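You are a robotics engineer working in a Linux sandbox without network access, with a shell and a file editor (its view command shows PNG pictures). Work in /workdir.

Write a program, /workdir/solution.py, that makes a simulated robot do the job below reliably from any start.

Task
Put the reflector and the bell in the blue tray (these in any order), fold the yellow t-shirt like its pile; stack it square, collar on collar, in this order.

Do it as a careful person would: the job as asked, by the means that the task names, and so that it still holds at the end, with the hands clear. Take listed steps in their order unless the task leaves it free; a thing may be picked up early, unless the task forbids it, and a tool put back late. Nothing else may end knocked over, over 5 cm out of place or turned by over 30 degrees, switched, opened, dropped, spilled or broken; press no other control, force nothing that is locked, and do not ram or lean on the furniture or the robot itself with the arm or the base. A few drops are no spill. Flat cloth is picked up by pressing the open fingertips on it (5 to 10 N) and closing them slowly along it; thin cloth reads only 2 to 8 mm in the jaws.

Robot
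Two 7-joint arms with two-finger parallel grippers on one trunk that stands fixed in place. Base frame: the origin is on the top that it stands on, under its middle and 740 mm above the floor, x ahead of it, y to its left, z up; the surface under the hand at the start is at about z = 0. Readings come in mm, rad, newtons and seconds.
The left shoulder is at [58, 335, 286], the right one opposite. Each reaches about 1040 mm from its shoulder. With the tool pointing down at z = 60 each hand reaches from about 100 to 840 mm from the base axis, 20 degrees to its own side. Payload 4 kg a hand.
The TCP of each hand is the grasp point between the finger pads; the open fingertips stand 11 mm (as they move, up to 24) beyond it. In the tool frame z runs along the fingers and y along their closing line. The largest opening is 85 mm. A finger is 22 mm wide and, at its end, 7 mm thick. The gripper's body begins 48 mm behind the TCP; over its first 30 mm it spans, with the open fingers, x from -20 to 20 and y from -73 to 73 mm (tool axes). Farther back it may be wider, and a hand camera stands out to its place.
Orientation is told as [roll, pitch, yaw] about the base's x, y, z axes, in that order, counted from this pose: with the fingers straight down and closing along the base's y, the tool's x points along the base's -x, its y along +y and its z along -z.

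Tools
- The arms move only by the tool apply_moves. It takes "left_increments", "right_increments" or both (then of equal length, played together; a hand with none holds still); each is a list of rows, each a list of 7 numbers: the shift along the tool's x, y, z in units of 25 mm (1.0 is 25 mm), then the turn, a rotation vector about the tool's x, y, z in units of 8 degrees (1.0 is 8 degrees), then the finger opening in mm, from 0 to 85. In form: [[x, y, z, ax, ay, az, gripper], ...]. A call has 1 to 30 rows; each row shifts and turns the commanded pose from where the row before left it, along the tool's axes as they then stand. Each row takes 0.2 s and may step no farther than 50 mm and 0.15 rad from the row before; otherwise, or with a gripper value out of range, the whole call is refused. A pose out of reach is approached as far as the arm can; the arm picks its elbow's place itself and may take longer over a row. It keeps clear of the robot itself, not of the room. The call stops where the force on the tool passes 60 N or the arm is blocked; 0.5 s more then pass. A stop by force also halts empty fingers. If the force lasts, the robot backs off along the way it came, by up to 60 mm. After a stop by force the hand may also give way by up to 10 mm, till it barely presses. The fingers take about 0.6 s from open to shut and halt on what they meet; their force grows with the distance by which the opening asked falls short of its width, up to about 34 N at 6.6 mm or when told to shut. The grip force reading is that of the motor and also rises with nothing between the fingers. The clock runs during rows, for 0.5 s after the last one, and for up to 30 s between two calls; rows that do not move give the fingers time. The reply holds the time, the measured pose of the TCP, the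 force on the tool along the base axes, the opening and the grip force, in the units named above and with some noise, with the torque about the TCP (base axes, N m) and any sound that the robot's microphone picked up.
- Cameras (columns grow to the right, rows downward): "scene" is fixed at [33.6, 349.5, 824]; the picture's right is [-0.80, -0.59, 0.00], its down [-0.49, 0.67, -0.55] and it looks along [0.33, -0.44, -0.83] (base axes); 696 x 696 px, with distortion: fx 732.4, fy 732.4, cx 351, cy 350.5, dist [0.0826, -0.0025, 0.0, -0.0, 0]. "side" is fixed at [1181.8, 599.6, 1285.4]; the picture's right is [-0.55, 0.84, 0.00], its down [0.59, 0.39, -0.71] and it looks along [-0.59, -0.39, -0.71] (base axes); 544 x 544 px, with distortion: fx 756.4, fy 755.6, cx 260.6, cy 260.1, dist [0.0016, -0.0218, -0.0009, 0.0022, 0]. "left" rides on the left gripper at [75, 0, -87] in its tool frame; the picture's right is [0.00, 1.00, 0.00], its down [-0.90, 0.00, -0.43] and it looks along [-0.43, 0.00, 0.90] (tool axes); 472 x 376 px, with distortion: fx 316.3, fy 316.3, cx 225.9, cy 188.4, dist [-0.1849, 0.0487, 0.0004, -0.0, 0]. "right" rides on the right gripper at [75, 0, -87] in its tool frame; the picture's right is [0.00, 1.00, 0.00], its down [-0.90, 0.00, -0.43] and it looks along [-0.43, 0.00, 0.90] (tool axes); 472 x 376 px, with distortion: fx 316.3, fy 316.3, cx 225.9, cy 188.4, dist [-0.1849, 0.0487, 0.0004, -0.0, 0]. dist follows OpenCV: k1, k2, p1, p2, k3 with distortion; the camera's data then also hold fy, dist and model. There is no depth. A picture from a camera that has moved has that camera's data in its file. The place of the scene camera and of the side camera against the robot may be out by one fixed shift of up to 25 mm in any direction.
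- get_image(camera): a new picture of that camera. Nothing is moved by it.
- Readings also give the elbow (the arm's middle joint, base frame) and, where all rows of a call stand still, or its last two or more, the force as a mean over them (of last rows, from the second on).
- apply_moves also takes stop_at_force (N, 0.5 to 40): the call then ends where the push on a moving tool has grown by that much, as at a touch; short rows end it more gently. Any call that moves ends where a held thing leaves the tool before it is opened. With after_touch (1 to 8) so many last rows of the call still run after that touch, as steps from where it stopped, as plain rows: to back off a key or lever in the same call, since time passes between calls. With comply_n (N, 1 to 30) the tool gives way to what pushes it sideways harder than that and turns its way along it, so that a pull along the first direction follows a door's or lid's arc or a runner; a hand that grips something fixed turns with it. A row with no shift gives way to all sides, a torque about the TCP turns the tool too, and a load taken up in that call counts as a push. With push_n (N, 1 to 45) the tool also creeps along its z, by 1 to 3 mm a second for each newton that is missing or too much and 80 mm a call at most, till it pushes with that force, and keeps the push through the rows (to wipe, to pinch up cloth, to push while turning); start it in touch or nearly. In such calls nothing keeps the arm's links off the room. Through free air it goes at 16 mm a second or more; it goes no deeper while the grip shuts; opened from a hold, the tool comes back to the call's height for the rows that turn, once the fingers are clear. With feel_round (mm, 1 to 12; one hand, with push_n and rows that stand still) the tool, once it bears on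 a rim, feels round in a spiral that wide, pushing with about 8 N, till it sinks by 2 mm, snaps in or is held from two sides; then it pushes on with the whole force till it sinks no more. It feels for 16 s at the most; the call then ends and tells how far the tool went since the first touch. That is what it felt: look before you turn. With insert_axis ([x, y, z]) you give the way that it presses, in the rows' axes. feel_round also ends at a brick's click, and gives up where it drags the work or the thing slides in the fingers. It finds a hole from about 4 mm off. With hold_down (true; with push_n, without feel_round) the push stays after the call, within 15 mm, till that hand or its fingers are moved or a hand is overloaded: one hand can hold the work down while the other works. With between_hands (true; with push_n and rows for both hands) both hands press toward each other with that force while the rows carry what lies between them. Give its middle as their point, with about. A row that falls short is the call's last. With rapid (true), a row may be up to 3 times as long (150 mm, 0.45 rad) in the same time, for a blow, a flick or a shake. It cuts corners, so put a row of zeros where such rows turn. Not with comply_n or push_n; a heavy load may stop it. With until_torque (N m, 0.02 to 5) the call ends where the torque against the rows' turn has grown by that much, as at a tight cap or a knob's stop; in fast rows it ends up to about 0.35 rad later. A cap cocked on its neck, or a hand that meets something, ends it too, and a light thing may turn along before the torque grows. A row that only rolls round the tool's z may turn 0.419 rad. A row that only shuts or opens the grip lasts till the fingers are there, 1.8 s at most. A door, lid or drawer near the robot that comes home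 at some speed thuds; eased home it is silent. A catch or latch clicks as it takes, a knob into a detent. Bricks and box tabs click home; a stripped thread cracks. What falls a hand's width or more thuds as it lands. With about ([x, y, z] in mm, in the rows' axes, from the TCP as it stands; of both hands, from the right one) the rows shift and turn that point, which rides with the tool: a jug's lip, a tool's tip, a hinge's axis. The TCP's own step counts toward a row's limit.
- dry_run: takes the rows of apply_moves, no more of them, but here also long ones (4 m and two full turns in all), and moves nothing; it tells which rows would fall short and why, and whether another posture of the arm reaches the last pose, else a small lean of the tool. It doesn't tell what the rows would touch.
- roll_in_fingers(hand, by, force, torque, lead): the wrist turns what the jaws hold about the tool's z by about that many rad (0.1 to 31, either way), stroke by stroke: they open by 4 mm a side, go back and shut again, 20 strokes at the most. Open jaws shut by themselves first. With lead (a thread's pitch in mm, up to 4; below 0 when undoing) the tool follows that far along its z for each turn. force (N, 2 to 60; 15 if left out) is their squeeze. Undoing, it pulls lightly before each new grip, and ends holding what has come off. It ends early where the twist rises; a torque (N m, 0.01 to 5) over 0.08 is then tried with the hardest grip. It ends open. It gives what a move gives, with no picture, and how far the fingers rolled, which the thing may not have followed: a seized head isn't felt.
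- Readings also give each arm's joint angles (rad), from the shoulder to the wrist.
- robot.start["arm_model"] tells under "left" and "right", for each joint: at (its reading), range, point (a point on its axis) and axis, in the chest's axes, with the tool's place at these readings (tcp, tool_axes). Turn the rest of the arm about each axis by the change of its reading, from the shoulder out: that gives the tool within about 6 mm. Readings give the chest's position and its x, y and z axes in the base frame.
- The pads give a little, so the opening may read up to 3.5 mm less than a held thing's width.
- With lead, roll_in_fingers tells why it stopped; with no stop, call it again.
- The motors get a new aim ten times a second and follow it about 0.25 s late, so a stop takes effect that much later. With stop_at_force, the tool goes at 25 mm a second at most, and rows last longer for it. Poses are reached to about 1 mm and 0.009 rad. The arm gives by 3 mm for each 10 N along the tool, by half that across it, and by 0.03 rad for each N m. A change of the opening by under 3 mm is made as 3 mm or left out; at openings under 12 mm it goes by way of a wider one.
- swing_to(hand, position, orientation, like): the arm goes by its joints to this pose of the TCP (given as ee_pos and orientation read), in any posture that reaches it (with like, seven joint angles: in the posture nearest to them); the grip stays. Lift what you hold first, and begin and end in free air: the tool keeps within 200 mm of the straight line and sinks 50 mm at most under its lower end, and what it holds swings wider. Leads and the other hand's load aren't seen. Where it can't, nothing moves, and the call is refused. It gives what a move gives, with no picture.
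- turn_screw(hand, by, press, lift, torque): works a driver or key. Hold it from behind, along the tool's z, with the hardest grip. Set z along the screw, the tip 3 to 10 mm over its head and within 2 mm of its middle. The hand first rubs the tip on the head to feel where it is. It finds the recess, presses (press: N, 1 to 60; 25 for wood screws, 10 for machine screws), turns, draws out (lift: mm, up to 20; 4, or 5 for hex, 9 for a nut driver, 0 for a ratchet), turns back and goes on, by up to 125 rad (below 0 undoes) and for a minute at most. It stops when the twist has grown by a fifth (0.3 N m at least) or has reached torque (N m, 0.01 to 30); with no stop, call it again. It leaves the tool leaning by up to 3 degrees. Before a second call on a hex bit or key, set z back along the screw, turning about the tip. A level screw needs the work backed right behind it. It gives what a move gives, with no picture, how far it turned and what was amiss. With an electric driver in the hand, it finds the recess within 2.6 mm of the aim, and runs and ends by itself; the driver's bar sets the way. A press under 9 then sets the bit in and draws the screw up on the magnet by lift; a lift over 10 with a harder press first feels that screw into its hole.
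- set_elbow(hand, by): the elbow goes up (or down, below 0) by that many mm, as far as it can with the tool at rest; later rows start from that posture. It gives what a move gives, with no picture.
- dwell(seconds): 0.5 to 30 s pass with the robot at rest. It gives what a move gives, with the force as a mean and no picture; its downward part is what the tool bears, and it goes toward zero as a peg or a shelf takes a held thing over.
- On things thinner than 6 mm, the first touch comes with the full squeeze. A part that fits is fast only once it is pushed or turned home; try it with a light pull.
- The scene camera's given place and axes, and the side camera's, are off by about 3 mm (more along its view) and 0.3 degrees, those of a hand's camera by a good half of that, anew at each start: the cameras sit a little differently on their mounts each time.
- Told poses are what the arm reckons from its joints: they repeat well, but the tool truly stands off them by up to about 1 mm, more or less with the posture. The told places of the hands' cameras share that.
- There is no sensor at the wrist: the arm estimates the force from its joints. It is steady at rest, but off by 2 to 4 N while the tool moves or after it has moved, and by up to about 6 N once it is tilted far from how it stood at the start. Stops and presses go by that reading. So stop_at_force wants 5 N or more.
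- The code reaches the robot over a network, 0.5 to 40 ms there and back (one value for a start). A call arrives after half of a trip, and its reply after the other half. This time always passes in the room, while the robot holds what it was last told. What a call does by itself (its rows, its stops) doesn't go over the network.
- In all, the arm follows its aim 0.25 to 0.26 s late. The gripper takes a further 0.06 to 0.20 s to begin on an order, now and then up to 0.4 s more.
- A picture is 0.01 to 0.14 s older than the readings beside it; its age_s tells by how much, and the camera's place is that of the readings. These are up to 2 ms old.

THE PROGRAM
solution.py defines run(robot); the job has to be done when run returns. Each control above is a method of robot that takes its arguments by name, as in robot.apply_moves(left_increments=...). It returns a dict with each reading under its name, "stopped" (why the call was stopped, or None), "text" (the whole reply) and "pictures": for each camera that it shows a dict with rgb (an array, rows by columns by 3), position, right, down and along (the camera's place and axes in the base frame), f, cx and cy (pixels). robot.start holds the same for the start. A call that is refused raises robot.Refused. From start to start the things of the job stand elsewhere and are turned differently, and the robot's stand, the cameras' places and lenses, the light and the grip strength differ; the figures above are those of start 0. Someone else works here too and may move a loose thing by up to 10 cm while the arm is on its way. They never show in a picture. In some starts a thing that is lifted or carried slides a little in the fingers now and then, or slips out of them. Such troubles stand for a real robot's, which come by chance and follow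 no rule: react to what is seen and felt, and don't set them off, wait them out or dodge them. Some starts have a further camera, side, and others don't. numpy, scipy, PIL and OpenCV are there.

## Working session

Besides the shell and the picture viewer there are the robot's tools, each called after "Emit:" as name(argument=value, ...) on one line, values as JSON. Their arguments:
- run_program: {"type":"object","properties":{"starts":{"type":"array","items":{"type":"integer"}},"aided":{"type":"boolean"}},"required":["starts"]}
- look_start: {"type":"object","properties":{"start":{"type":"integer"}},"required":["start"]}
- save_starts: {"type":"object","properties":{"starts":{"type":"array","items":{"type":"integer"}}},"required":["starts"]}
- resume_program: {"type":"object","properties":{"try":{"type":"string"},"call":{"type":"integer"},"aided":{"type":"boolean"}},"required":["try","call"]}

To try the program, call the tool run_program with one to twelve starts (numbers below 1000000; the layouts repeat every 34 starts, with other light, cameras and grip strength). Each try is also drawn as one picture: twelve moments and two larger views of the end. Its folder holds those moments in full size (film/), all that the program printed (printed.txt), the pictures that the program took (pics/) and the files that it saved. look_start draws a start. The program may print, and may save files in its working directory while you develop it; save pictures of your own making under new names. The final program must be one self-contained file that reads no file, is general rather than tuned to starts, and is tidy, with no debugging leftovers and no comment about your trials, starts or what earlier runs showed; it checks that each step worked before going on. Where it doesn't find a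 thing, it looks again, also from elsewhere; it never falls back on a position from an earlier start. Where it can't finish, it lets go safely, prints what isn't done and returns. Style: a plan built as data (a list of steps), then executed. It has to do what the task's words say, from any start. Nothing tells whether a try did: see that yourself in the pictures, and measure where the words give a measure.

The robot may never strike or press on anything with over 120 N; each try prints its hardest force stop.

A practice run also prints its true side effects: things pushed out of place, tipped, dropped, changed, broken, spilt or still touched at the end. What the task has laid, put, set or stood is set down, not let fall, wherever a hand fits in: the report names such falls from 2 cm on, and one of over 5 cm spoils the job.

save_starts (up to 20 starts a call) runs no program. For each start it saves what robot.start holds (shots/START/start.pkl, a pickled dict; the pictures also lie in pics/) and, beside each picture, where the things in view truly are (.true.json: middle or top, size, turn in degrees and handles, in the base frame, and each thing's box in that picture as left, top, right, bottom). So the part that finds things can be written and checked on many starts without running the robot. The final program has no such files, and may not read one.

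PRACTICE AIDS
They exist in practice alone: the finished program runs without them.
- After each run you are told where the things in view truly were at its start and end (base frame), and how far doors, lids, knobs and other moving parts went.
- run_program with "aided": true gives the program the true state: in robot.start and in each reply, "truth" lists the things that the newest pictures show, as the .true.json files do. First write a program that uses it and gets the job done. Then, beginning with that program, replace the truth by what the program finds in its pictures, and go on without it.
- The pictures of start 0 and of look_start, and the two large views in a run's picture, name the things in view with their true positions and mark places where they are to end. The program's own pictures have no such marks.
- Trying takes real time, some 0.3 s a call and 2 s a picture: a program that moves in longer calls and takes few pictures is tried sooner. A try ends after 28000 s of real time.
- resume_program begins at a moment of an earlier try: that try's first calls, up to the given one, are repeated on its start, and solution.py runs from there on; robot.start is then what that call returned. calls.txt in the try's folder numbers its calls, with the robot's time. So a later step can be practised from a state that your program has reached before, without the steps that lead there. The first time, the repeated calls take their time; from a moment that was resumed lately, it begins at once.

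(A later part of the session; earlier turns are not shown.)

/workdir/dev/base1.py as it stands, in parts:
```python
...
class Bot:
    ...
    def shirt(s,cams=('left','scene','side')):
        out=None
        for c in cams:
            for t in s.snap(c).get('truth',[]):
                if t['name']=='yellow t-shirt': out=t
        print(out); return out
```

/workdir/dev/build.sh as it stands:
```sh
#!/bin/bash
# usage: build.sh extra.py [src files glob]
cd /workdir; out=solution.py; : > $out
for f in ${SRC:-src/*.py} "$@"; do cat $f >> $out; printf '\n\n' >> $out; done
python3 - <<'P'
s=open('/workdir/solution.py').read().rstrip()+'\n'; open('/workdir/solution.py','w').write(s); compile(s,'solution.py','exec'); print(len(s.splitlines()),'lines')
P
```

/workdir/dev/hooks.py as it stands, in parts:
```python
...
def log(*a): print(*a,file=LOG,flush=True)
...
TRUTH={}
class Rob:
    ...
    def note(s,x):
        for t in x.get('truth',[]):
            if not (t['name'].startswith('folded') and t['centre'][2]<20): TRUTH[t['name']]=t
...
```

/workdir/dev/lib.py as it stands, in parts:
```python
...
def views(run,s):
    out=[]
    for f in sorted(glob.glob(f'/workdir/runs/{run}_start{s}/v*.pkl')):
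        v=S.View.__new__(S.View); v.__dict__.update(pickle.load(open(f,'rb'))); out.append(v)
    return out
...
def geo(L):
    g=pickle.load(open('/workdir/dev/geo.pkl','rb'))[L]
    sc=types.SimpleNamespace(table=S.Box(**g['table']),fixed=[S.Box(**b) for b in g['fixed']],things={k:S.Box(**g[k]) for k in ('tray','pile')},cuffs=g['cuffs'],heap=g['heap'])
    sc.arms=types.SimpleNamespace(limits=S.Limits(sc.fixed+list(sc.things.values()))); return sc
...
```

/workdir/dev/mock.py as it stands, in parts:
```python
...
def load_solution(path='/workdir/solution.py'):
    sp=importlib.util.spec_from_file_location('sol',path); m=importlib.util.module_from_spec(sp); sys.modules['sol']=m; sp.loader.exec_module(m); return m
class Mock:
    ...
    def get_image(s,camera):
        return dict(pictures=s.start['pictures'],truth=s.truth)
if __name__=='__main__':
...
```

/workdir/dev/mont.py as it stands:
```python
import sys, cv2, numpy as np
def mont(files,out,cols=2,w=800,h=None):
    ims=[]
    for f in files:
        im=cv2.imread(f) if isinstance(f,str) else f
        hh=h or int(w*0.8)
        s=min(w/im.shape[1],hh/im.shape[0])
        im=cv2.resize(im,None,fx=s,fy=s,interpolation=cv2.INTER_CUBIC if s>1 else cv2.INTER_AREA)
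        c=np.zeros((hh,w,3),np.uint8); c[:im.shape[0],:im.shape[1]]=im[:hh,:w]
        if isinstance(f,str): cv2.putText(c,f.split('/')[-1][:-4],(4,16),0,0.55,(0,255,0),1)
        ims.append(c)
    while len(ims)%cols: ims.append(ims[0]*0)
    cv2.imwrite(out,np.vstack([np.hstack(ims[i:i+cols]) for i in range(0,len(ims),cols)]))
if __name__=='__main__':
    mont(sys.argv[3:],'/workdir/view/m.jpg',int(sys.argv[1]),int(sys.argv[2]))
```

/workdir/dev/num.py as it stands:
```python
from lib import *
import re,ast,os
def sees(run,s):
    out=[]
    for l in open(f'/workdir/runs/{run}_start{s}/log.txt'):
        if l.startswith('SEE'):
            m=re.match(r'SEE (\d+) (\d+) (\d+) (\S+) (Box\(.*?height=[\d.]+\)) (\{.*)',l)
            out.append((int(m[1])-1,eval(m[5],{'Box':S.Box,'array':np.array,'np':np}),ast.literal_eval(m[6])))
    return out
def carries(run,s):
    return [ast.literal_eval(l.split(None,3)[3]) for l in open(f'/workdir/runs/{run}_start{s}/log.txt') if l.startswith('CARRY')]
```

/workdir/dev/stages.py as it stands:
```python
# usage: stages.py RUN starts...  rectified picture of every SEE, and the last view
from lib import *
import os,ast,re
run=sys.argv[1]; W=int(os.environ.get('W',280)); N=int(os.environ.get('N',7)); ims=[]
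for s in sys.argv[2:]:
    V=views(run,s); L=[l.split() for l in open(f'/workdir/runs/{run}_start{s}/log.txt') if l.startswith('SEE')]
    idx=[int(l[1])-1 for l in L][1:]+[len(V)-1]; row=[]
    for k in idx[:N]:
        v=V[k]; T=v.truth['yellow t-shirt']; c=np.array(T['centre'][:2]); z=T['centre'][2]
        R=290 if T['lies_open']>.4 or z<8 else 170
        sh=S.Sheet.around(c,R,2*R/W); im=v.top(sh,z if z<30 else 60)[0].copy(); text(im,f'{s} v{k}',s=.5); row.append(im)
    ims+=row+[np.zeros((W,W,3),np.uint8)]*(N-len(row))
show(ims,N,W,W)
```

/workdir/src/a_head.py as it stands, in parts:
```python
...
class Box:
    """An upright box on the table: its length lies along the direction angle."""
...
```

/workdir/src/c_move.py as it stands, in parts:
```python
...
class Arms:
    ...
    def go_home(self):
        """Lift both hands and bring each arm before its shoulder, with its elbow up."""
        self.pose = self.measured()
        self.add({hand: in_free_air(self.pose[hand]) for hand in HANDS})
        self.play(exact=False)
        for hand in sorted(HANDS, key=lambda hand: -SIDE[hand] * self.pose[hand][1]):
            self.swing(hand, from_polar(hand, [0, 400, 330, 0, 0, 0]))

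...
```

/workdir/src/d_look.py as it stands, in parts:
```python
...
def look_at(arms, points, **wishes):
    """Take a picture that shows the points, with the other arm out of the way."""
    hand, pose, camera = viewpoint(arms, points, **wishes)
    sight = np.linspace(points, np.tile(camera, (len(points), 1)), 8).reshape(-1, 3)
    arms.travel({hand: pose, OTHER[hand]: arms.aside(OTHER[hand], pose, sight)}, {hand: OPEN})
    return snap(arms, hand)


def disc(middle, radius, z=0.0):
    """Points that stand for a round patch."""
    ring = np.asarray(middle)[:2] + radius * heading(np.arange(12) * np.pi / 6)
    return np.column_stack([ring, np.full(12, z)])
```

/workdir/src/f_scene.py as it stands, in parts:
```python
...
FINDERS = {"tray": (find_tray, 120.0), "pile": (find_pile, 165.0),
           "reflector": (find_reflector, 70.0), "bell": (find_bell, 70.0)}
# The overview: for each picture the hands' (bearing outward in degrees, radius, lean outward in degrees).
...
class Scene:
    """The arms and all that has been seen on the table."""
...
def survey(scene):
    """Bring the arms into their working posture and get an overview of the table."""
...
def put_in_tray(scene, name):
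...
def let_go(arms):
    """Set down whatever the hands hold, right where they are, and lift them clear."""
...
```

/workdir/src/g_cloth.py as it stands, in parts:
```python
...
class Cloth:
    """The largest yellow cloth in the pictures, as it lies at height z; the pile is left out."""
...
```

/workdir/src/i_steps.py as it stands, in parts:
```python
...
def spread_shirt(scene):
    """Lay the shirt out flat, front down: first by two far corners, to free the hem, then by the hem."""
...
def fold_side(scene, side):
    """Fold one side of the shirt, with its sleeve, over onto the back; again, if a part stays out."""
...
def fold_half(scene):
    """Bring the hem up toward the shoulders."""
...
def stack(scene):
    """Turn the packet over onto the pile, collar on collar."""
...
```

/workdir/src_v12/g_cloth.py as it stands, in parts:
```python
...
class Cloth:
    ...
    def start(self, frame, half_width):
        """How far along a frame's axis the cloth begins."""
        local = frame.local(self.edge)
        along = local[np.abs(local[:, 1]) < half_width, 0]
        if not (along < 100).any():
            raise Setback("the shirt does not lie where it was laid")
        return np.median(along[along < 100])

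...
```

```bash
cd /workdir && ls runs | tail -14 | tr '\n' ' ' && cat > dev/x4.py <<'P'
if VAR%2==1: HEM_STRETCH=22.; PACKET_INSET,PACKET_OPENING=28.,72.
def run(robot):
    robot=Rob(robot); scene=Scene(robot)
    survey(scene)
    for name in ('reflector','bell'):
        for k in range(4):
            try: put_in_tray(scene,name); break
            except Setback as e:
                print('SETBACK',e); let_go(scene.arms)
    try:
        spread_shirt(scene); fold_side(scene,1); fold_side(scene,-1); fold_half(scene); stack(scene)
        log('END',len(VIEWS),TRUTH)
    except Setback as e:
        print('SETBACK',e); let_go(scene.arms)
        if scene.shirt: look_at(scene.arms,disc(scene.shirt.middle,250),nearest=400)
    for cam in ('scene','side'):
        if cam in robot.start['pictures']: robot.get_image(camera=cam)
P
dev/build.sh dev/hooks.py dev/x4.py && cat > dev/replay.py <<'P'
# flow test: recorded cloth views, kinematic mock arms
from lib import *
import mock, os
from num import sees
run,s=sys.argv[1:3]; os.makedirs('/tmp/m_start'+s,exist_ok=True); os.chdir('/tmp/m_start'+s)
V=views(run,s); idx=[int(l.split()[1])-1 for l in open(f'/workdir/runs/{run}_start{s}/log.txt') if l.startswith('SEE')]
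M=mock.load_solution(); rob=M.Rob(mock.Mock(int(s),M)); sc=M.Scene(rob); g=geo(int(s)%34)
sc.table=M.Box(**g.table.__dict__); sc.fixed=[M.Box(**b.__dict__) for b in g.fixed]
for k,b in g.things.items(): sc.note(k,M.Box(**b.__dict__))
it=iter(idx)
def see(scene,z=4.):
    v=V[next(it)]; c=M.Cloth([v],np.array(v.truth['yellow t-shirt']['centre'][:2]),z,scene.things['pile']); scene.cloth=c; scene.shirt=c.box
    M.look_at(scene.arms,M.disc(c.box.middle,250),nearest=400); print('\nsee',c.area,scene.frame); return c
M.see_shirt=see; M.Scene.locate=lambda self,n: self.things[n]
sc.arms.go_home()
M.spread_shirt(sc); M.fold_side(sc,1); M.fold_side(sc,-1); M.fold_half(sc); M.stack(sc); print('time',sc.arms.reading['time'])
P
cd dev; OMP_NUM_THREADS=1 python3 replay.py 012 $(ls ../runs | grep ^012 | head -1 | sed 's/.*start//')
```

```text
011_start66 011_start67 012_start101 012_start118 012_start68 012_start70 012_start71 012_start74 012_start75 012_start79 012_start81 012_start85 012_start88 012_start92 1542 lines

see 31352.0 None
[3.0, 3.0] 
see 100884.0 None
[3.0, 3.0] 
see 130888.0 None
[3.0, 3.0] 
see 101876.0 Box(middle=array([119.59569608,  -8.6472366 ]), angle=np.float64(-0.2036048313031219), length=0, width=0, height=0.0)
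[3.0, 3.0] 
see 74892.0 Box(middle=array([119.59569608,  -8.6472366 ]), angle=np.float64(-0.2036048313031219), length=0, width=0, height=0.0)
[3.0, 3.0] 
see 31768.0 Box(middle=array([114.52269302, -11.51350716]), angle=np.float64(-0.22641790638968315), length=0, width=0, height=0.0)
[3.0] time 132.99999999999997
```

Emit:
run_program(starts=[136,137,138,142,149,156,170,171,172,176,183,190], aided=true)

```text
start 136: the program ran to its end; ended at 261 s after 97 calls; force stops 0; side effects: none; picture: runs/013_start136/film.png
truly, at the start (base frame, mm): reflector middle [486.0, -156.0, 12.0], turned 15.0 degrees; club tray top [343.0, -188.0, 4.0], turned -16.0 degrees; bell middle [414.0, -30.0, 18.0], turned 163.0 degrees; yellow t-shirt middle [275.0, 180.0, 32.0], its own corners (two of the hem, then the upper outer ends) [[363.0, 180.0, 2.0], [289.0, 175.0, 2.0], [238.0, 282.0, 1.0], [326.0, 99.0, 1.0]], the middle of its top edge [190.0, 211.0, 2.0], 21% lying open; blue tray middle [343.0, -188.0, 18.0], turned -16.0 degrees; folded yellow t-shirt middle [262.0, 476.0, 31.0], turned 63.0 degrees; folded yellow t-shirt middle [269.0, 478.0, 10.0], turned 60.0 degrees
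truly, at the end (base frame, mm): reflector middle [352.0, -151.0, 16.0], turned 74.0 degrees; club tray top [343.0, -188.0, 4.0], turned -16.0 degrees; bell middle [335.0, -218.0, 22.0], turned 76.0 degrees; yellow t-shirt middle [273.0, 470.0, 57.0], its own corners (two of the hem, then the upper outer ends) [[158.0, 460.0, 52.0], [198.0, 565.0, 51.0], [252.0, 443.0, 76.0], [251.0, 512.0, 55.0]], the middle of its top edge [177.0, 526.0, 43.0], 26% lying open; clipboard middle [-110.0, 800.0, 9.0], turned 174.0 degrees; folded yellow t-shirt middle [262.0, 476.0, 31.0], turned 63.0 degrees; folded yellow t-shirt middle [269.0, 478.0, 10.0], turned 60.0 degrees
[2.9, 3.3] [2.4, 2.4] [4.8, 2.9] [2.9, 4.0] [4.4, 3.5] [8.4]

start 137: the program ran to its end; ended at 270 s after 105 calls; force stops 0; side effects: none; picture: runs/013_start137/film.png
truly, at the start (base frame, mm): reflector middle [384.0, -503.0, 12.0], turned 122.0 degrees; club tray top [444.0, -281.0, 4.0], turned 0.0 degrees; bell middle [561.0, -193.0, 18.0], turned 129.0 degrees; yellow t-shirt middle [393.0, -18.0, 32.0], its own corners (two of the hem, then the upper outer ends) [[470.0, 25.0, 2.0], [408.0, -15.0, 2.0], [311.0, 55.0, 1.0], [477.0, -63.0, 1.0]], the middle of its top edge [304.0, -31.0, 2.0], 21% lying open; blue tray middle [444.0, -281.0, 18.0], turned 0.0 degrees
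truly, at the end (base frame, mm): reflector middle [445.0, -244.0, 16.0], turned 90.0 degrees; club tray top [444.0, -281.0, 4.0], turned 0.0 degrees; bell middle [444.0, -313.0, 22.0], turned 90.0 degrees; yellow t-shirt middle [339.0, 364.0, 57.0], its own corners (two of the hem, then the upper outer ends) [[224.0, 371.0, 54.0], [263.0, 372.0, 57.0], [310.0, 341.0, 65.0], [281.0, 378.0, 75.0]], the middle of its top edge [230.0, 401.0, 40.0], 27% lying open; folded yellow t-shirt middle [345.0, 354.0, 31.0], turned 87.0 degrees; folded yellow t-shirt middle [347.0, 365.0, 10.0], turned 85.0 degrees
[3.1, 5.7] [2.7, 2.1] [4.4, 4.0] [4.8, 2.3] [4.4, 4.0] [3.6, 4.4] [6.7]

start 138: the program ran to its end; ended at 249 s after 95 calls; force stops 0; side effects: none; picture: runs/013_start138/film.png
truly, at the start (base frame, mm): reflector middle [368.0, -68.0, 12.0], turned 177.0 degrees; club tray top [165.0, -185.0, 4.0], turned 90.0 degrees; bell middle [204.0, -316.0, 18.0], turned -159.0 degrees; yellow t-shirt middle [258.0, 105.0, 32.0], its own corners (two of the hem, then the upper outer ends) [[346.0, 108.0, 2.0], [272.0, 100.0, 2.0], [218.0, 206.0, 1.0], [312.0, 26.0, 1.0]], the middle of its top edge [172.0, 133.0, 2.0], 21% lying open; blue tray middle [165.0, -185.0, 18.0], turned 90.0 degrees
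truly, at the end (base frame, mm): reflector middle [127.0, -184.0, 16.0], turned 180.0 degrees; club tray top [165.0, -185.0, 4.0], turned 90.0 degrees; bell middle [198.0, -187.0, 22.0], turned -179.0 degrees; yellow t-shirt middle [195.0, 532.0, 60.0], its own corners (two of the hem, then the upper outer ends) [[115.0, 512.0, 54.0], [119.0, 553.0, 57.0], [157.0, 496.0, 66.0], [158.0, 536.0, 64.0]], the middle of its top edge [105.0, 534.0, 43.0], 26% lying open; folded yellow t-shirt middle [194.0, 543.0, 31.0], turned 90.0 degrees; folded yellow t-shirt middle [195.0, 552.0, 10.0], turned 87.0 degrees; clipboard middle [-210.0, 750.0, 9.0], turned 174.0 degrees
[4.1, 3.6] [3.6, 2.0] [2.0, 3.6] [2.4, 3.6] [8.3, 3.6] [4.1]

start 142: the program ran to its end; ended at 231 s after 97 calls; force stops 0; side effects: none; picture: runs/013_start142/film.png
truly, at the start (base frame, mm): reflector middle [233.0, -556.0, 12.0], turned -167.0 degrees; club tray top [215.0, -685.0, 4.0], turned 90.0 degrees; bell middle [370.0, -765.0, 18.0], turned 150.0 degrees; yellow t-shirt middle [295.0, -372.0, 32.0], its own corners (two of the hem, then the upper outer ends) [[380.0, -348.0, 2.0], [310.0, -373.0, 2.0], [233.0, -282.0, 1.0], [366.0, -436.0, 1.0]], the middle of its top edge [205.0, -364.0, 2.0], 21% lying open; blue tray middle [215.0, -685.0, 18.0], turned 90.0 degrees; folded yellow t-shirt middle [275.0, 44.0, 31.0], turned 110.0 degrees; folded yellow t-shirt middle [273.0, 50.0, 10.0], turned 107.0 degrees
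truly, at the end (base frame, mm): reflector middle [253.0, -684.0, 16.0], turned -179.0 degrees; club tray top [215.0, -685.0, 4.0], turned 90.0 degrees; bell middle [171.0, -683.0, 22.0], turned -176.0 degrees; yellow t-shirt middle [264.0, 49.0, 58.0], its own corners (two of the hem, then the upper outer ends) [[216.0, -46.0, 45.0], [191.0, 59.0, 48.0], [219.0, 33.0, 66.0], [205.0, 43.0, 53.0]], the middle of its top edge [139.0, 24.0, 45.0], 29% lying open; blue tray middle [215.0, -685.0, 18.0], turned 90.0 degrees; folded yellow t-shirt middle [275.0, 44.0, 31.0], turned 110.0 degrees; folded yellow t-shirt middle [273.0, 50.0, 10.0], turned 107.0 degrees
[3.1, 2.9] [2.9, 2.4] [1.9, 4.3] [2.9, 3.1] [4.3, 4.3] [5.3]

start 149: the program ran to its end; ended at 260 s after 99 calls; force stops 0; side effects: none; picture: runs/013_start149/film.png
truly, at the start (base frame, mm): reflector middle [309.0, 96.0, 12.0], turned -123.0 degrees; club tray top [215.0, -85.0, 4.0], turned 90.0 degrees; bell middle [368.0, -131.0, 18.0], turned 152.0 degrees; yellow t-shirt middle [359.0, 277.0, 32.0], its own corners (two of the hem, then the upper outer ends) [[444.0, 302.0, 2.0], [374.0, 276.0, 2.0], [296.0, 366.0, 1.0], [431.0, 214.0, 1.0]], the middle of its top edge [269.0, 284.0, 2.0], 21% lying open; blue tray middle [215.0, -85.0, 18.0], turned 90.0 degrees
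truly, at the end (base frame, mm): reflector middle [182.0, -86.0, 16.0], turned 0.0 degrees; club tray top [215.0, -85.0, 4.0], turned 90.0 degrees; bell middle [246.0, -88.0, 22.0], turned -179.0 degrees; yellow t-shirt middle [184.0, 534.0, 59.0], its own corners (two of the hem, then the upper outer ends) [[71.0, 519.0, 53.0], [85.0, 602.0, 58.0], [175.0, 515.0, 72.0], [175.0, 559.0, 55.0]], the middle of its top edge [84.0, 556.0, 48.0], 24% lying open; folded yellow t-shirt middle [158.0, 526.0, 31.0], turned 74.0 degrees; clipboard middle [-160.0, 850.0, 9.0], turned 174.0 degrees; folded yellow t-shirt middle [162.0, 534.0, 10.0], turned 72.0 degrees
[3.2, 2.6] [2.9, 1.9] [3.5, 1.9] [2.6, 2.9] [4.8, 2.9] [8.0]

start 156: the program ran to its end; ended at 237 s after 95 calls; force stops 0; side effects: none; picture: runs/013_start156/film.png
truly, at the start (base frame, mm): reflector middle [321.0, -139.0, 12.0], turned -86.0 degrees; club tray top [165.0, -135.0, 4.0], turned 90.0 degrees; bell middle [336.0, -285.0, 18.0], turned 7.0 degrees; yellow t-shirt middle [278.0, 177.0, 32.0], its own corners (two of the hem, then the upper outer ends) [[363.0, 153.0, 2.0], [290.0, 168.0, 2.0], [271.0, 286.0, 1.0], [305.0, 85.0, 1.0]], the middle of its top edge [205.0, 230.0, 2.0], 21% lying open; blue tray middle [165.0, -135.0, 18.0], turned 90.0 degrees
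truly, at the end (base frame, mm): reflector middle [127.0, -135.0, 16.0], turned 1.0 degrees; club tray top [165.0, -135.0, 4.0], turned 90.0 degrees; bell middle [207.0, -134.0, 22.0], turned -2.0 degrees; yellow t-shirt middle [116.0, 591.0, 62.0], its own corners (two of the hem, then the upper outer ends) [[13.0, 581.0, 60.0], [59.0, 561.0, 43.0], [13.0, 618.0, 49.0], [100.0, 599.0, 81.0]], the middle of its top edge [46.0, 652.0, 65.0], 24% lying open; folded yellow t-shirt middle [132.0, 574.0, 31.0], turned 73.0 degrees; folded yellow t-shirt middle [137.0, 581.0, 10.0], turned 70.0 degrees; blue tray middle [165.0, -135.0, 18.0], turned 90.0 degrees
[2.3, 4.7] [3.6, 3.1] [2.3, 2.9] [2.3, 2.9] [3.6, 3.6] [5.2]

start 170: the program ran to its end; ended at 270 s after 101 calls; force stops 0; side effects: none; picture: runs/013_start170/film.png
truly, at the start (base frame, mm): reflector middle [486.0, -156.0, 12.0], turned 15.0 degrees; club tray top [343.0, -188.0, 4.0], turned -16.0 degrees; bell middle [414.0, -30.0, 18.0], turned 163.0 degrees; yellow t-shirt middle [275.0, 180.0, 32.0], its own corners (two of the hem, then the upper outer ends) [[363.0, 180.0, 2.0], [289.0, 175.0, 2.0], [238.0, 282.0, 1.0], [326.0, 99.0, 1.0]], the middle of its top edge [190.0, 211.0, 2.0], 21% lying open; blue tray middle [343.0, -188.0, 18.0], turned -16.0 degrees; folded yellow t-shirt middle [263.0, 476.0, 31.0], turned 63.0 degrees; folded yellow t-shirt middle [269.0, 478.0, 10.0], turned 60.0 degrees
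truly, at the end (base frame, mm): reflector middle [354.0, -154.0, 16.0], turned 74.0 degrees; club tray top [343.0, -188.0, 4.0], turned -16.0 degrees; bell middle [334.0, -220.0, 22.0], turned 76.0 degrees; yellow t-shirt middle [284.0, 478.0, 59.0], its own corners (two of the hem, then the upper outer ends) [[147.0, 506.0, 52.0], [213.0, 528.0, 47.0], [283.0, 504.0, 65.0], [256.0, 471.0, 65.0]], the middle of its top edge [210.0, 534.0, 45.0], 24% lying open; clipboard middle [-110.0, 800.0, 9.0], turned 174.0 degrees; folded yellow t-shirt middle [263.0, 476.0, 31.0], turned 63.0 degrees; folded yellow t-shirt middle [269.0, 478.0, 10.0], turned 60.0 degrees
[3.1, 2.3] [2.3, 2.1] [3.1, 2.3] [2.3, 2.3] [3.9, 3.6] [8.3]

start 171: the program ran to its end; ended at 252 s after 100 calls; force stops 0; side effects: none; picture: runs/013_start171/film.png
truly, at the start (base frame, mm): reflector middle [384.0, -503.0, 12.0], turned 122.0 degrees; club tray top [444.0, -281.0, 4.0], turned 0.0 degrees; bell middle [561.0, -193.0, 18.0], turned 129.0 degrees; yellow t-shirt middle [393.0, -18.0, 32.0], its own corners (two of the hem, then the upper outer ends) [[470.0, 25.0, 2.0], [408.0, -15.0, 2.0], [311.0, 55.0, 1.0], [477.0, -63.0, 1.0]], the middle of its top edge [304.0, -31.0, 2.0], 21% lying open; blue tray middle [444.0, -281.0, 18.0], turned 0.0 degrees
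truly, at the end (base frame, mm): reflector middle [444.0, -243.0, 16.0], turned 90.0 degrees; club tray top [444.0, -281.0, 4.0], turned 0.0 degrees; bell middle [445.0, -312.0, 22.0], turned 90.0 degrees; yellow t-shirt middle [371.0, 350.0, 58.0], its own corners (two of the hem, then the upper outer ends) [[265.0, 324.0, 45.0], [268.0, 357.0, 50.0], [339.0, 387.0, 66.0], [363.0, 322.0, 64.0]], the middle of its top edge [261.0, 338.0, 53.0], 24% lying open; folded yellow t-shirt middle [345.0, 354.0, 31.0], turned 87.0 degrees; folded yellow t-shirt middle [347.0, 365.0, 10.0], turned 85.0 degrees
[3.6, 4.8] [2.4, 4.0] [2.0, 1.6] [2.8, 2.8] [3.2, 3.6] [8.8]

start 172: the program ran to its end; ended at 275 s after 101 calls; force stops 0; side effects: none; picture: runs/013_start172/film.png
truly, at the start (base frame, mm): reflector middle [368.0, -67.0, 12.0], turned 177.0 degrees; club tray top [165.0, -185.0, 4.0], turned 90.0 degrees; bell middle [204.0, -316.0, 18.0], turned -159.0 degrees; yellow t-shirt middle [258.0, 105.0, 32.0], its own corners (two of the hem, then the upper outer ends) [[346.0, 108.0, 2.0], [272.0, 100.0, 2.0], [218.0, 206.0, 1.0], [312.0, 26.0, 1.0]], the middle of its top edge [172.0, 133.0, 2.0], 21% lying open; blue tray middle [165.0, -185.0, 18.0], turned 90.0 degrees
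truly, at the end (base frame, mm): reflector middle [202.0, -184.0, 16.0], turned -180.0 degrees; club tray top [165.0, -185.0, 4.0], turned 90.0 degrees; bell middle [120.0, -184.0, 22.0], turned -179.0 degrees; yellow t-shirt middle [181.0, 534.0, 62.0], its own corners (two of the hem, then the upper outer ends) [[125.0, 512.0, 43.0], [94.0, 562.0, 44.0], [116.0, 495.0, 48.0], [113.0, 543.0, 43.0]], the middle of its top edge [93.0, 517.0, 48.0], 24% lying open; folded yellow t-shirt middle [194.0, 543.0, 31.0], turned 90.0 degrees; folded yellow t-shirt middle [195.0, 552.0, 10.0], turned 87.0 degrees; clipboard middle [-210.0, 750.0, 9.0], turned 174.0 degrees
[2.8, 3.9] [2.8, 3.9] [3.6, 3.6] [2.8, 3.6] [8.1, 3.1] [6.7]

start 176: the program ran to its end; ended at 240 s after 94 calls; force stops 0; side effects: none; picture: runs/013_start176/film.png
truly, at the start (base frame, mm): reflector middle [232.0, -556.0, 12.0], turned -167.0 degrees; club tray top [215.0, -685.0, 4.0], turned 90.0 degrees; bell middle [370.0, -765.0, 18.0], turned 150.0 degrees; yellow t-shirt middle [295.0, -372.0, 32.0], its own corners (two of the hem, then the upper outer ends) [[380.0, -348.0, 2.0], [310.0, -373.0, 2.0], [233.0, -282.0, 1.0], [366.0, -436.0, 1.0]], the middle of its top edge [205.0, -364.0, 2.0], 21% lying open; blue tray middle [215.0, -685.0, 18.0], turned 90.0 degrees; folded yellow t-shirt middle [275.0, 44.0, 31.0], turned 110.0 degrees; folded yellow t-shirt middle [273.0, 50.0, 10.0], turned 107.0 degrees
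truly, at the end (base frame, mm): reflector middle [177.0, -685.0, 16.0], turned 180.0 degrees; club tray top [215.0, -685.0, 4.0], turned 90.0 degrees; bell middle [247.0, -686.0, 22.0], turned 180.0 degrees; yellow t-shirt middle [285.0, 52.0, 58.0], its own corners (two of the hem, then the upper outer ends) [[198.0, -28.0, 43.0], [216.0, 35.0, 53.0], [245.0, 20.0, 74.0], [255.0, 54.0, 57.0]], the middle of its top edge [175.0, 47.0, 54.0], 26% lying open; blue tray middle [215.0, -685.0, 18.0], turned 90.0 degrees; folded yellow t-shirt middle [275.0, 44.0, 31.0], turned 110.0 degrees; folded yellow t-shirt middle [273.0, 50.0, 10.0], turned 107.0 degrees
[2.9, 4.0] [2.0, 2.0] [2.3, 3.6] [3.2, 4.9] [4.0, 3.6] [7.2]

start 183: the program ran to its end; ended at 247 s after 94 calls; force stops 0; side effects: club tee is still touched; picture: runs/013_start183/film.png
truly, at the start (base frame, mm): reflector middle [309.0, 96.0, 12.0], turned -123.0 degrees; club tray top [215.0, -85.0, 4.0], turned 90.0 degrees; bell middle [368.0, -131.0, 18.0], turned 152.0 degrees; yellow t-shirt middle [359.0, 277.0, 32.0], its own corners (two of the hem, then the upper outer ends) [[444.0, 302.0, 2.0], [374.0, 276.0, 2.0], [295.0, 366.0, 1.0], [431.0, 214.0, 1.0]], the middle of its top edge [269.0, 284.0, 2.0], 21% lying open; blue tray middle [215.0, -85.0, 18.0], turned 90.0 degrees
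truly, at the end (base frame, mm): reflector middle [180.0, -86.0, 16.0], turned -1.0 degrees; club tray top [215.0, -85.0, 4.0], turned 90.0 degrees; bell middle [247.0, -86.0, 22.0], turned -176.0 degrees; yellow t-shirt middle [212.0, 445.0, 40.0], its own corners (two of the hem, then the upper outer ends) [[342.0, 467.0, 7.0], [343.0, 471.0, 11.0], [163.0, 410.0, 12.0], [198.0, 410.0, 33.0]], the middle of its top edge [217.0, 345.0, 2.0], 28% lying open; folded yellow t-shirt middle [158.0, 526.0, 31.0], turned 74.0 degrees; clipboard middle [-160.0, 850.0, 9.0], turned 174.0 degrees; folded yellow t-shirt middle [162.0, 534.0, 10.0], turned 72.0 degrees
[3.2, 4.8] [2.4, 3.2] [4.0, 2.8] [4.0, 3.6] [0.0, 2.8] LOST [6.8]

start 190: the program ran to its end; ended at 167 s after 72 calls; force stops 0; side effects: none; picture: runs/013_start190/film.png
truly, at the start (base frame, mm): reflector middle [321.0, -139.0, 12.0], turned -86.0 degrees; club tray top [165.0, -135.0, 4.0], turned 90.0 degrees; bell middle [336.0, -285.0, 18.0], turned 7.0 degrees; yellow t-shirt middle [278.0, 177.0, 32.0], its own corners (two of the hem, then the upper outer ends) [[363.0, 153.0, 2.0], [290.0, 168.0, 2.0], [271.0, 286.0, 1.0], [305.0, 85.0, 1.0]], the middle of its top edge [205.0, 230.0, 2.0], 21% lying open; blue tray middle [165.0, -135.0, 18.0], turned 90.0 degrees
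truly, at the end (base frame, mm): reflector middle [126.0, -135.0, 16.0], turned 0.0 degrees; club tray top [165.0, -135.0, 4.0], turned 90.0 degrees; bell middle [207.0, -136.0, 22.0], turned -7.0 degrees; yellow t-shirt middle [315.0, 127.0, 1.0], its own corners (two of the hem, then the upper outer ends) [[108.0, -39.0, 18.0], [92.0, 263.0, 14.0], [413.0, 352.0, 6.0], [431.0, -91.0, 15.0]], the middle of its top edge [471.0, 142.0, -54.0], 91% lying open
[2.0, 4.8] [5.3, 3.6] SETBACK there is no free way for the arms
```

```bash
cd /workdir && N=7 W=280 python3 dev/stages.py 013 136 137 138 142 149 156
```

```text
(no output)
```

View /workdir/view/m.jpg

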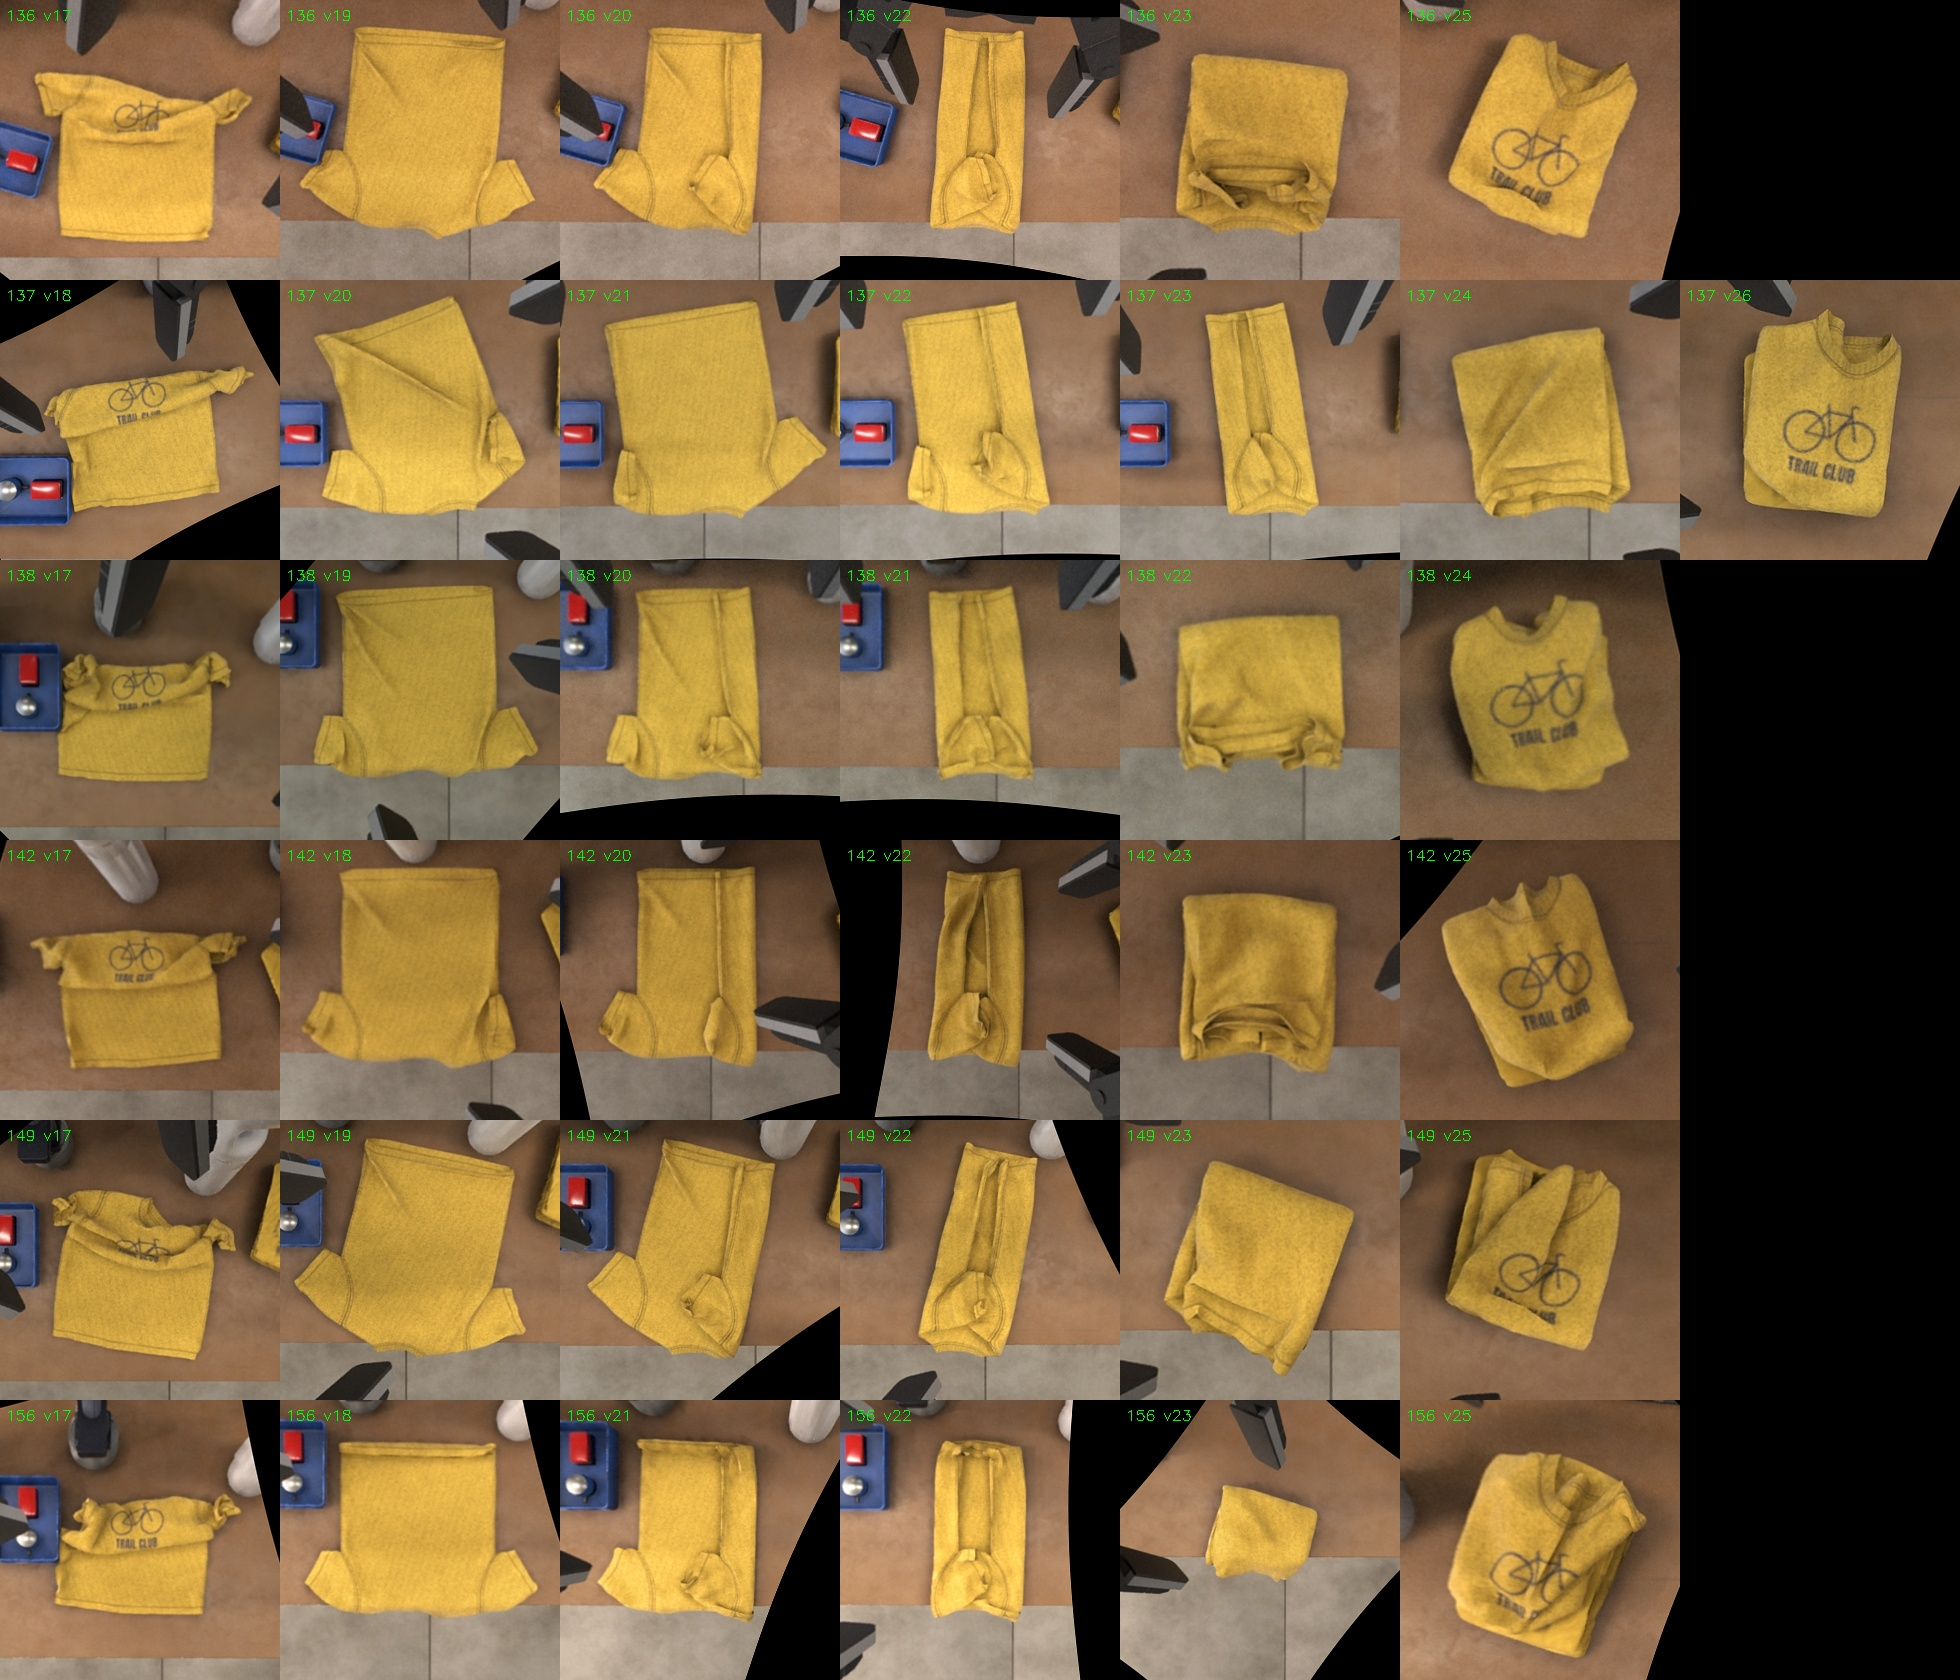

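```bash
cd /workdir && N=7 W=280 python3 dev/stages.py 013 170 171 172 176 183 190; grep -h TEXT runs/013_start*/log.txt | grep -v "push on\|touch" | cut -c1-420 | head -20
```

```text
   TEXT 'time: 58.6\nleft_ee_pos: [353.3, -151.0, 30.8]\nleft_orientation: [0.004, -0.003, -1.854]\nleft_ft_force: [-1.2, 0.1, 1.1]\nleft_torque: [0.09, -0.14, -0.08]\nleft_gripper_width: 38.1\nleft_grasp_force: 20.4\nleft_joint angles: [1.182, 0.902, 0.293, 1.415, -0.304, 0.' [[1.182, 0.902, 0.293, 1.415, -0.304, 0.864, -2.086], [-0.18, 0.44, -0.002, 1.431, -0.002, 1.271, 0.007]]
   TEXT 'time: 87.4\nleft_ee_pos: [333.6, -225.5, 31.7]\nleft_orientation: [0.0, -0.002, 1.292]\nleft_ft_force: [-0.1, 0.9, 1.0]\nleft_torque: [0.02, 0.03, -0.04]\nleft_gripper_width: 44.0\nleft_grasp_force: 20.3\nleft_joint angles: [0.908, 1.061, -0.463, 1.124, 0.463, 1.056,' [[0.908, 1.061, -0.463, 1.124, 0.463, 1.056, 0.463], [-0.18, 0.44, -0.002, 1.431, -0.002, 1.271, 0.007]]
   TEXT 'time: 52.4\nleft_ee_pos: [532.5, 413.3, 403.9]\nleft_orientation: [-0.002, -0.002, -2.971]\nleft_ft_force: [0.7, 0.1, 0.3]\nleft_torque: [0.14, 0.11, 0.12]\nleft_gripper_width: 85.3\nleft_grasp_force: 0.0\nleft_joint angles: [-0.178, 0.414, -0.003, 1.023, 0.003, 1.70' [[-0.178, 0.414, -0.003, 1.023, 0.003, 1.707, 0.003], [-0.22, 0.705, -0.176, 2.059, -0.602, 0.496, -0.935]]
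   TEXT 'time: 81.0\nleft_ee_pos: [532.5, 413.4, 403.9]\nleft_orientation: [-0.002, -0.002, -2.971]\nleft_ft_force: [0.4, 0.5, -0.2]\nleft_torque: [0.1, 0.1, 0.12]\nleft_gripper_width: 85.3\nleft_grasp_force: 0.1\nleft_joint angles: [-0.178, 0.414, -0.003, 1.023, 0.003, 1.707' [[-0.178, 0.414, -0.003, 1.023, 0.003, 1.707, 0.003], [-0.164, 0.663, 0.035, 2.049, -0.552, 0.548, -0.883]]
   TEXT 'time: 51.1\nleft_ee_pos: [129.9, -184.1, 30.7]\nleft_orientation: [0.0, -0.134, 3.133]\nleft_ft_force: [0.6, -0.8, 1.3]\nleft_torque: [0.37, -0.06, 0.29]\nleft_gripper_width: 38.1\nleft_grasp_force: 43.2\nleft_joint angles: [1.255, 0.848, -0.169, 1.552, -0.007, 0.777' [[1.255, 0.848, -0.169, 1.552, -0.007, 0.777, -1.356], [-0.559, 0.421, 0.255, 1.021, -0.105, 1.716, 0.086]]
   TEXT 'time: 77.2\nleft_ee_pos: [203.9, -187.1, 31.1]\nleft_orientation: [0.004, -0.004, -3.14]\nleft_ft_force: [0.6, -0.4, 1.1]\nleft_torque: [0.06, 0.13, 0.22]\nleft_gripper_width: 43.5\nleft_grasp_force: 43.1\nleft_joint angles: [1.232, 0.852, -0.108, 1.513, 0.112, 0.778' [[1.232, 0.852, -0.108, 1.513, 0.112, 0.778, -1.384], [-1.192, 0.435, 0.525, 1.033, -0.215, 1.724, 0.164]]
   TEXT 'time: 46.6\nleft_ee_pos: [510.7, 165.6, 404.1]\nleft_orientation: [0.002, 0.0, 2.791]\nleft_ft_force: [-0.3, -1.2, -1.0]\nleft_torque: [0.39, 0.07, -0.11]\nleft_gripper_width: 85.2\nleft_grasp_force: 0.1\nleft_joint angles: [0.232, 0.422, -0.204, 1.019, 0.082, 1.707,' [[0.232, 0.422, -0.204, 1.019, 0.082, 1.707, -0.056], [-0.564, 0.829, 0.431, 1.768, -0.01, 0.841, 0.918]]
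   TEXT 'time: 69.5\nleft_ee_pos: [510.7, 165.5, 404.1]\nleft_orientation: [0.002, 0.0, 2.791]\nleft_ft_force: [-0.4, -1.2, -1.5]\nleft_torque: [0.37, 0.05, -0.16]\nleft_gripper_width: 85.2\nleft_grasp_force: 0.2\nleft_joint angles: [0.232, 0.422, -0.204, 1.019, 0.082, 1.707,' [[0.232, 0.422, -0.204, 1.019, 0.082, 1.707, -0.056], [-0.866, 0.665, 0.398, 2.07, -0.243, 0.506, 1.407]]
   TEXT 'time: 57.6\nleft_ee_pos: [185.6, -85.9, 31.4]\nleft_orientation: [0.002, -0.26, 3.137]\nleft_ft_force: [2.1, 0.3, 1.1]\nleft_torque: [-0.12, 0.4, 0.07]\nleft_gripper_width: 38.1\nleft_grasp_force: 32.1\nleft_joint angles: [0.92, 0.785, -0.291, 1.785, -0.049, 0.703, -' [[0.92, 0.785, -0.291, 1.785, -0.049, 0.703, -1.094], [0.061, 0.415, -0.04, 1.023, 0.014, 1.705, -0.01]]
   TEXT 'time: 81.5\nleft_ee_pos: [250.8, -87.3, 31.7]\nleft_orientation: [-0.003, -0.002, 3.141]\nleft_ft_force: [0.5, 0.4, 0.4]\nleft_torque: [-0.12, 0.1, 0.04]\nleft_gripper_width: 43.5\nleft_grasp_force: 31.9\nleft_joint angles: [1.107, 0.733, -0.051, 1.801, 0.059, 0.613,' [[1.107, 0.733, -0.051, 1.801, 0.059, 0.613, -1.19], [0.061, 0.415, -0.04, 1.023, 0.014, 1.705, -0.01]]
   TEXT 'time: 161.9\nleft_ee_pos: [472.7, 385.4, 174.3]\nleft_orientation: [-0.003, -0.136, 2.934]\nleft_ft_force: [1.2, -0.3, -0.5]\nleft_torque: [0.04, 0.22, -0.01]\nleft_gripper_width: 36.8\nleft_grasp_force: 0.0\nleft_joint angles: [0.014, 0.485, 0.171, 1.689, -0.033, 1.' [[0.014, 0.485, 0.171, 1.689, -0.033, 1.101, 0.367], [1.159, 0.902, -0.14, 1.012, -0.429, 1.056, -1.716]]
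   TEXT 'time: 53.1\nleft_ee_pos: [532.7, 413.6, 403.6]\nleft_orientation: [0.0, -0.004, -2.967]\nleft_ft_force: [0.4, -1.7, 0.1]\nleft_torque: [0.19, 0.12, -0.06]\nleft_gripper_width: 85.2\nleft_grasp_force: 0.0\nleft_joint angles: [-0.194, 0.415, -0.028, 1.021, 0.012, 1.707' [[-0.194, 0.415, -0.028, 1.021, 0.012, 1.707, -0.007], [-0.229, 0.709, -0.182, 2.061, -0.613, 0.497, -0.92]]
   TEXT 'time: 82.5\nleft_ee_pos: [532.7, 413.6, 403.6]\nleft_orientation: [0.0, -0.004, -2.967]\nleft_ft_force: [0.3, -1.4, 0.3]\nleft_torque: [0.17, 0.14, -0.02]\nleft_gripper_width: 85.2\nleft_grasp_force: 0.2\nleft_joint angles: [-0.194, 0.415, -0.028, 1.021, 0.012, 1.707' [[-0.194, 0.415, -0.028, 1.021, 0.012, 1.707, -0.005], [-0.171, 0.668, 0.028, 2.046, -0.552, 0.55, -0.887]]
   TEXT 'time: 50.5\nleft_ee_pos: [199.9, -183.5, 30.7]\nleft_orientation: [0.002, -0.002, 3.138]\nleft_ft_force: [0.4, -0.1, 1.1]\nleft_torque: [0.07, 0.13, 0.01]\nleft_gripper_width: 38.1\nleft_grasp_force: 26.9\nleft_joint angles: [1.234, 0.846, -0.115, 1.531, 0.12, 0.77, ' [[1.234, 0.846, -0.115, 1.531, 0.12, 0.77, -1.391], [-0.595, 0.408, 0.192, 1.031, -0.077, 1.707, 0.058]]
   TEXT 'time: 77.0\nleft_ee_pos: [126.0, -183.4, 31.9]\nleft_orientation: [-0.002, -0.127, -3.138]\nleft_ft_force: [-0.9, 1.2, 1.1]\nleft_torque: [-0.03, -0.05, 0.14]\nleft_gripper_width: 43.7\nleft_grasp_force: 26.7\nleft_joint angles: [1.251, 0.845, -0.192, 1.557, 0.024, 0' [[1.251, 0.845, -0.192, 1.557, 0.024, 0.773, -1.401], [-1.189, 0.456, 0.469, 1.445, -0.213, 1.292, 0.19]]
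   TEXT 'time: 48.4\nleft_ee_pos: [510.6, 166.0, 404.9]\nleft_orientation: [0.005, 0.0, 2.791]\nleft_ft_force: [1.3, -1.2, -0.2]\nleft_torque: [0.12, 0.33, 0.21]\nleft_gripper_width: 85.1\nleft_grasp_force: 0.1\nleft_joint angles: [0.234, 0.422, -0.197, 1.016, 0.077, 1.71, -0' [[0.234, 0.422, -0.197, 1.016, 0.077, 1.71, -0.054], [-0.59, 0.85, 0.476, 1.854, 0.106, 0.808, 0.888]]
   TEXT 'time: 72.2\nleft_ee_pos: [510.7, 166.0, 404.9]\nleft_orientation: [0.005, 0.0, 2.791]\nleft_ft_force: [1.4, -1.7, -0.9]\nleft_torque: [0.22, 0.37, 0.22]\nleft_gripper_width: 85.1\nleft_grasp_force: 0.1\nleft_joint angles: [0.234, 0.422, -0.197, 1.016, 0.077, 1.71, -0' [[0.234, 0.422, -0.197, 1.016, 0.077, 1.71, -0.054], [-0.702, 0.717, 0.421, 1.936, -0.278, 0.62, 1.272]]
   TEXT 'time: 59.5\nleft_ee_pos: [183.7, -85.8, 30.8]\nleft_orientation: [0.002, -0.26, 3.138]\nleft_ft_force: [-1.4, -0.2, 1.3]\nleft_torque: [-0.11, -0.15, -0.11]\nleft_gripper_width: 38.0\nleft_grasp_force: 31.5\nleft_joint angles: [0.92, 0.785, -0.295, 1.791, -0.045, 0.6' [[0.92, 0.785, -0.295, 1.791, -0.045, 0.696, -1.101], [0.068, 0.415, -0.026, 1.021, 0.009, 1.705, -0.002]]
   TEXT 'time: 83.3\nleft_ee_pos: [251.4, -85.9, 31.6]\nleft_orientation: [0.001, 0.003, -3.14]\nleft_ft_force: [0.1, -1.4, 1.2]\nleft_torque: [0.2, -0.03, -0.06]\nleft_gripper_width: 44.0\nleft_grasp_force: 30.9\nleft_joint angles: [1.114, 0.728, -0.038, 1.813, 0.052, 0.599,' [[1.114, 0.728, -0.038, 1.813, 0.052, 0.599, -1.185], [0.068, 0.415, -0.026, 1.021, 0.009, 1.705, -0.002]]
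   TEXT 'time: 53.3\nleft_ee_pos: [125.7, -135.1, 30.6]\nleft_orientation: [0.0, 0.0, 3.136]\nleft_ft_force: [-1.2, 0.3, 2.4]\nleft_torque: [0.24, -0.33, -0.01]\nleft_gripper_width: 38.1\nleft_grasp_force: 23.7\nleft_joint angles: [1.365, 0.75, -0.094, 1.768, 0.108, 0.628, -1' [[1.365, 0.75, -0.094, 1.768, 0.108, 0.628, -1.517], [0.059, 0.412, -0.051, 1.028, 0.024, 1.7, -0.014]]
```

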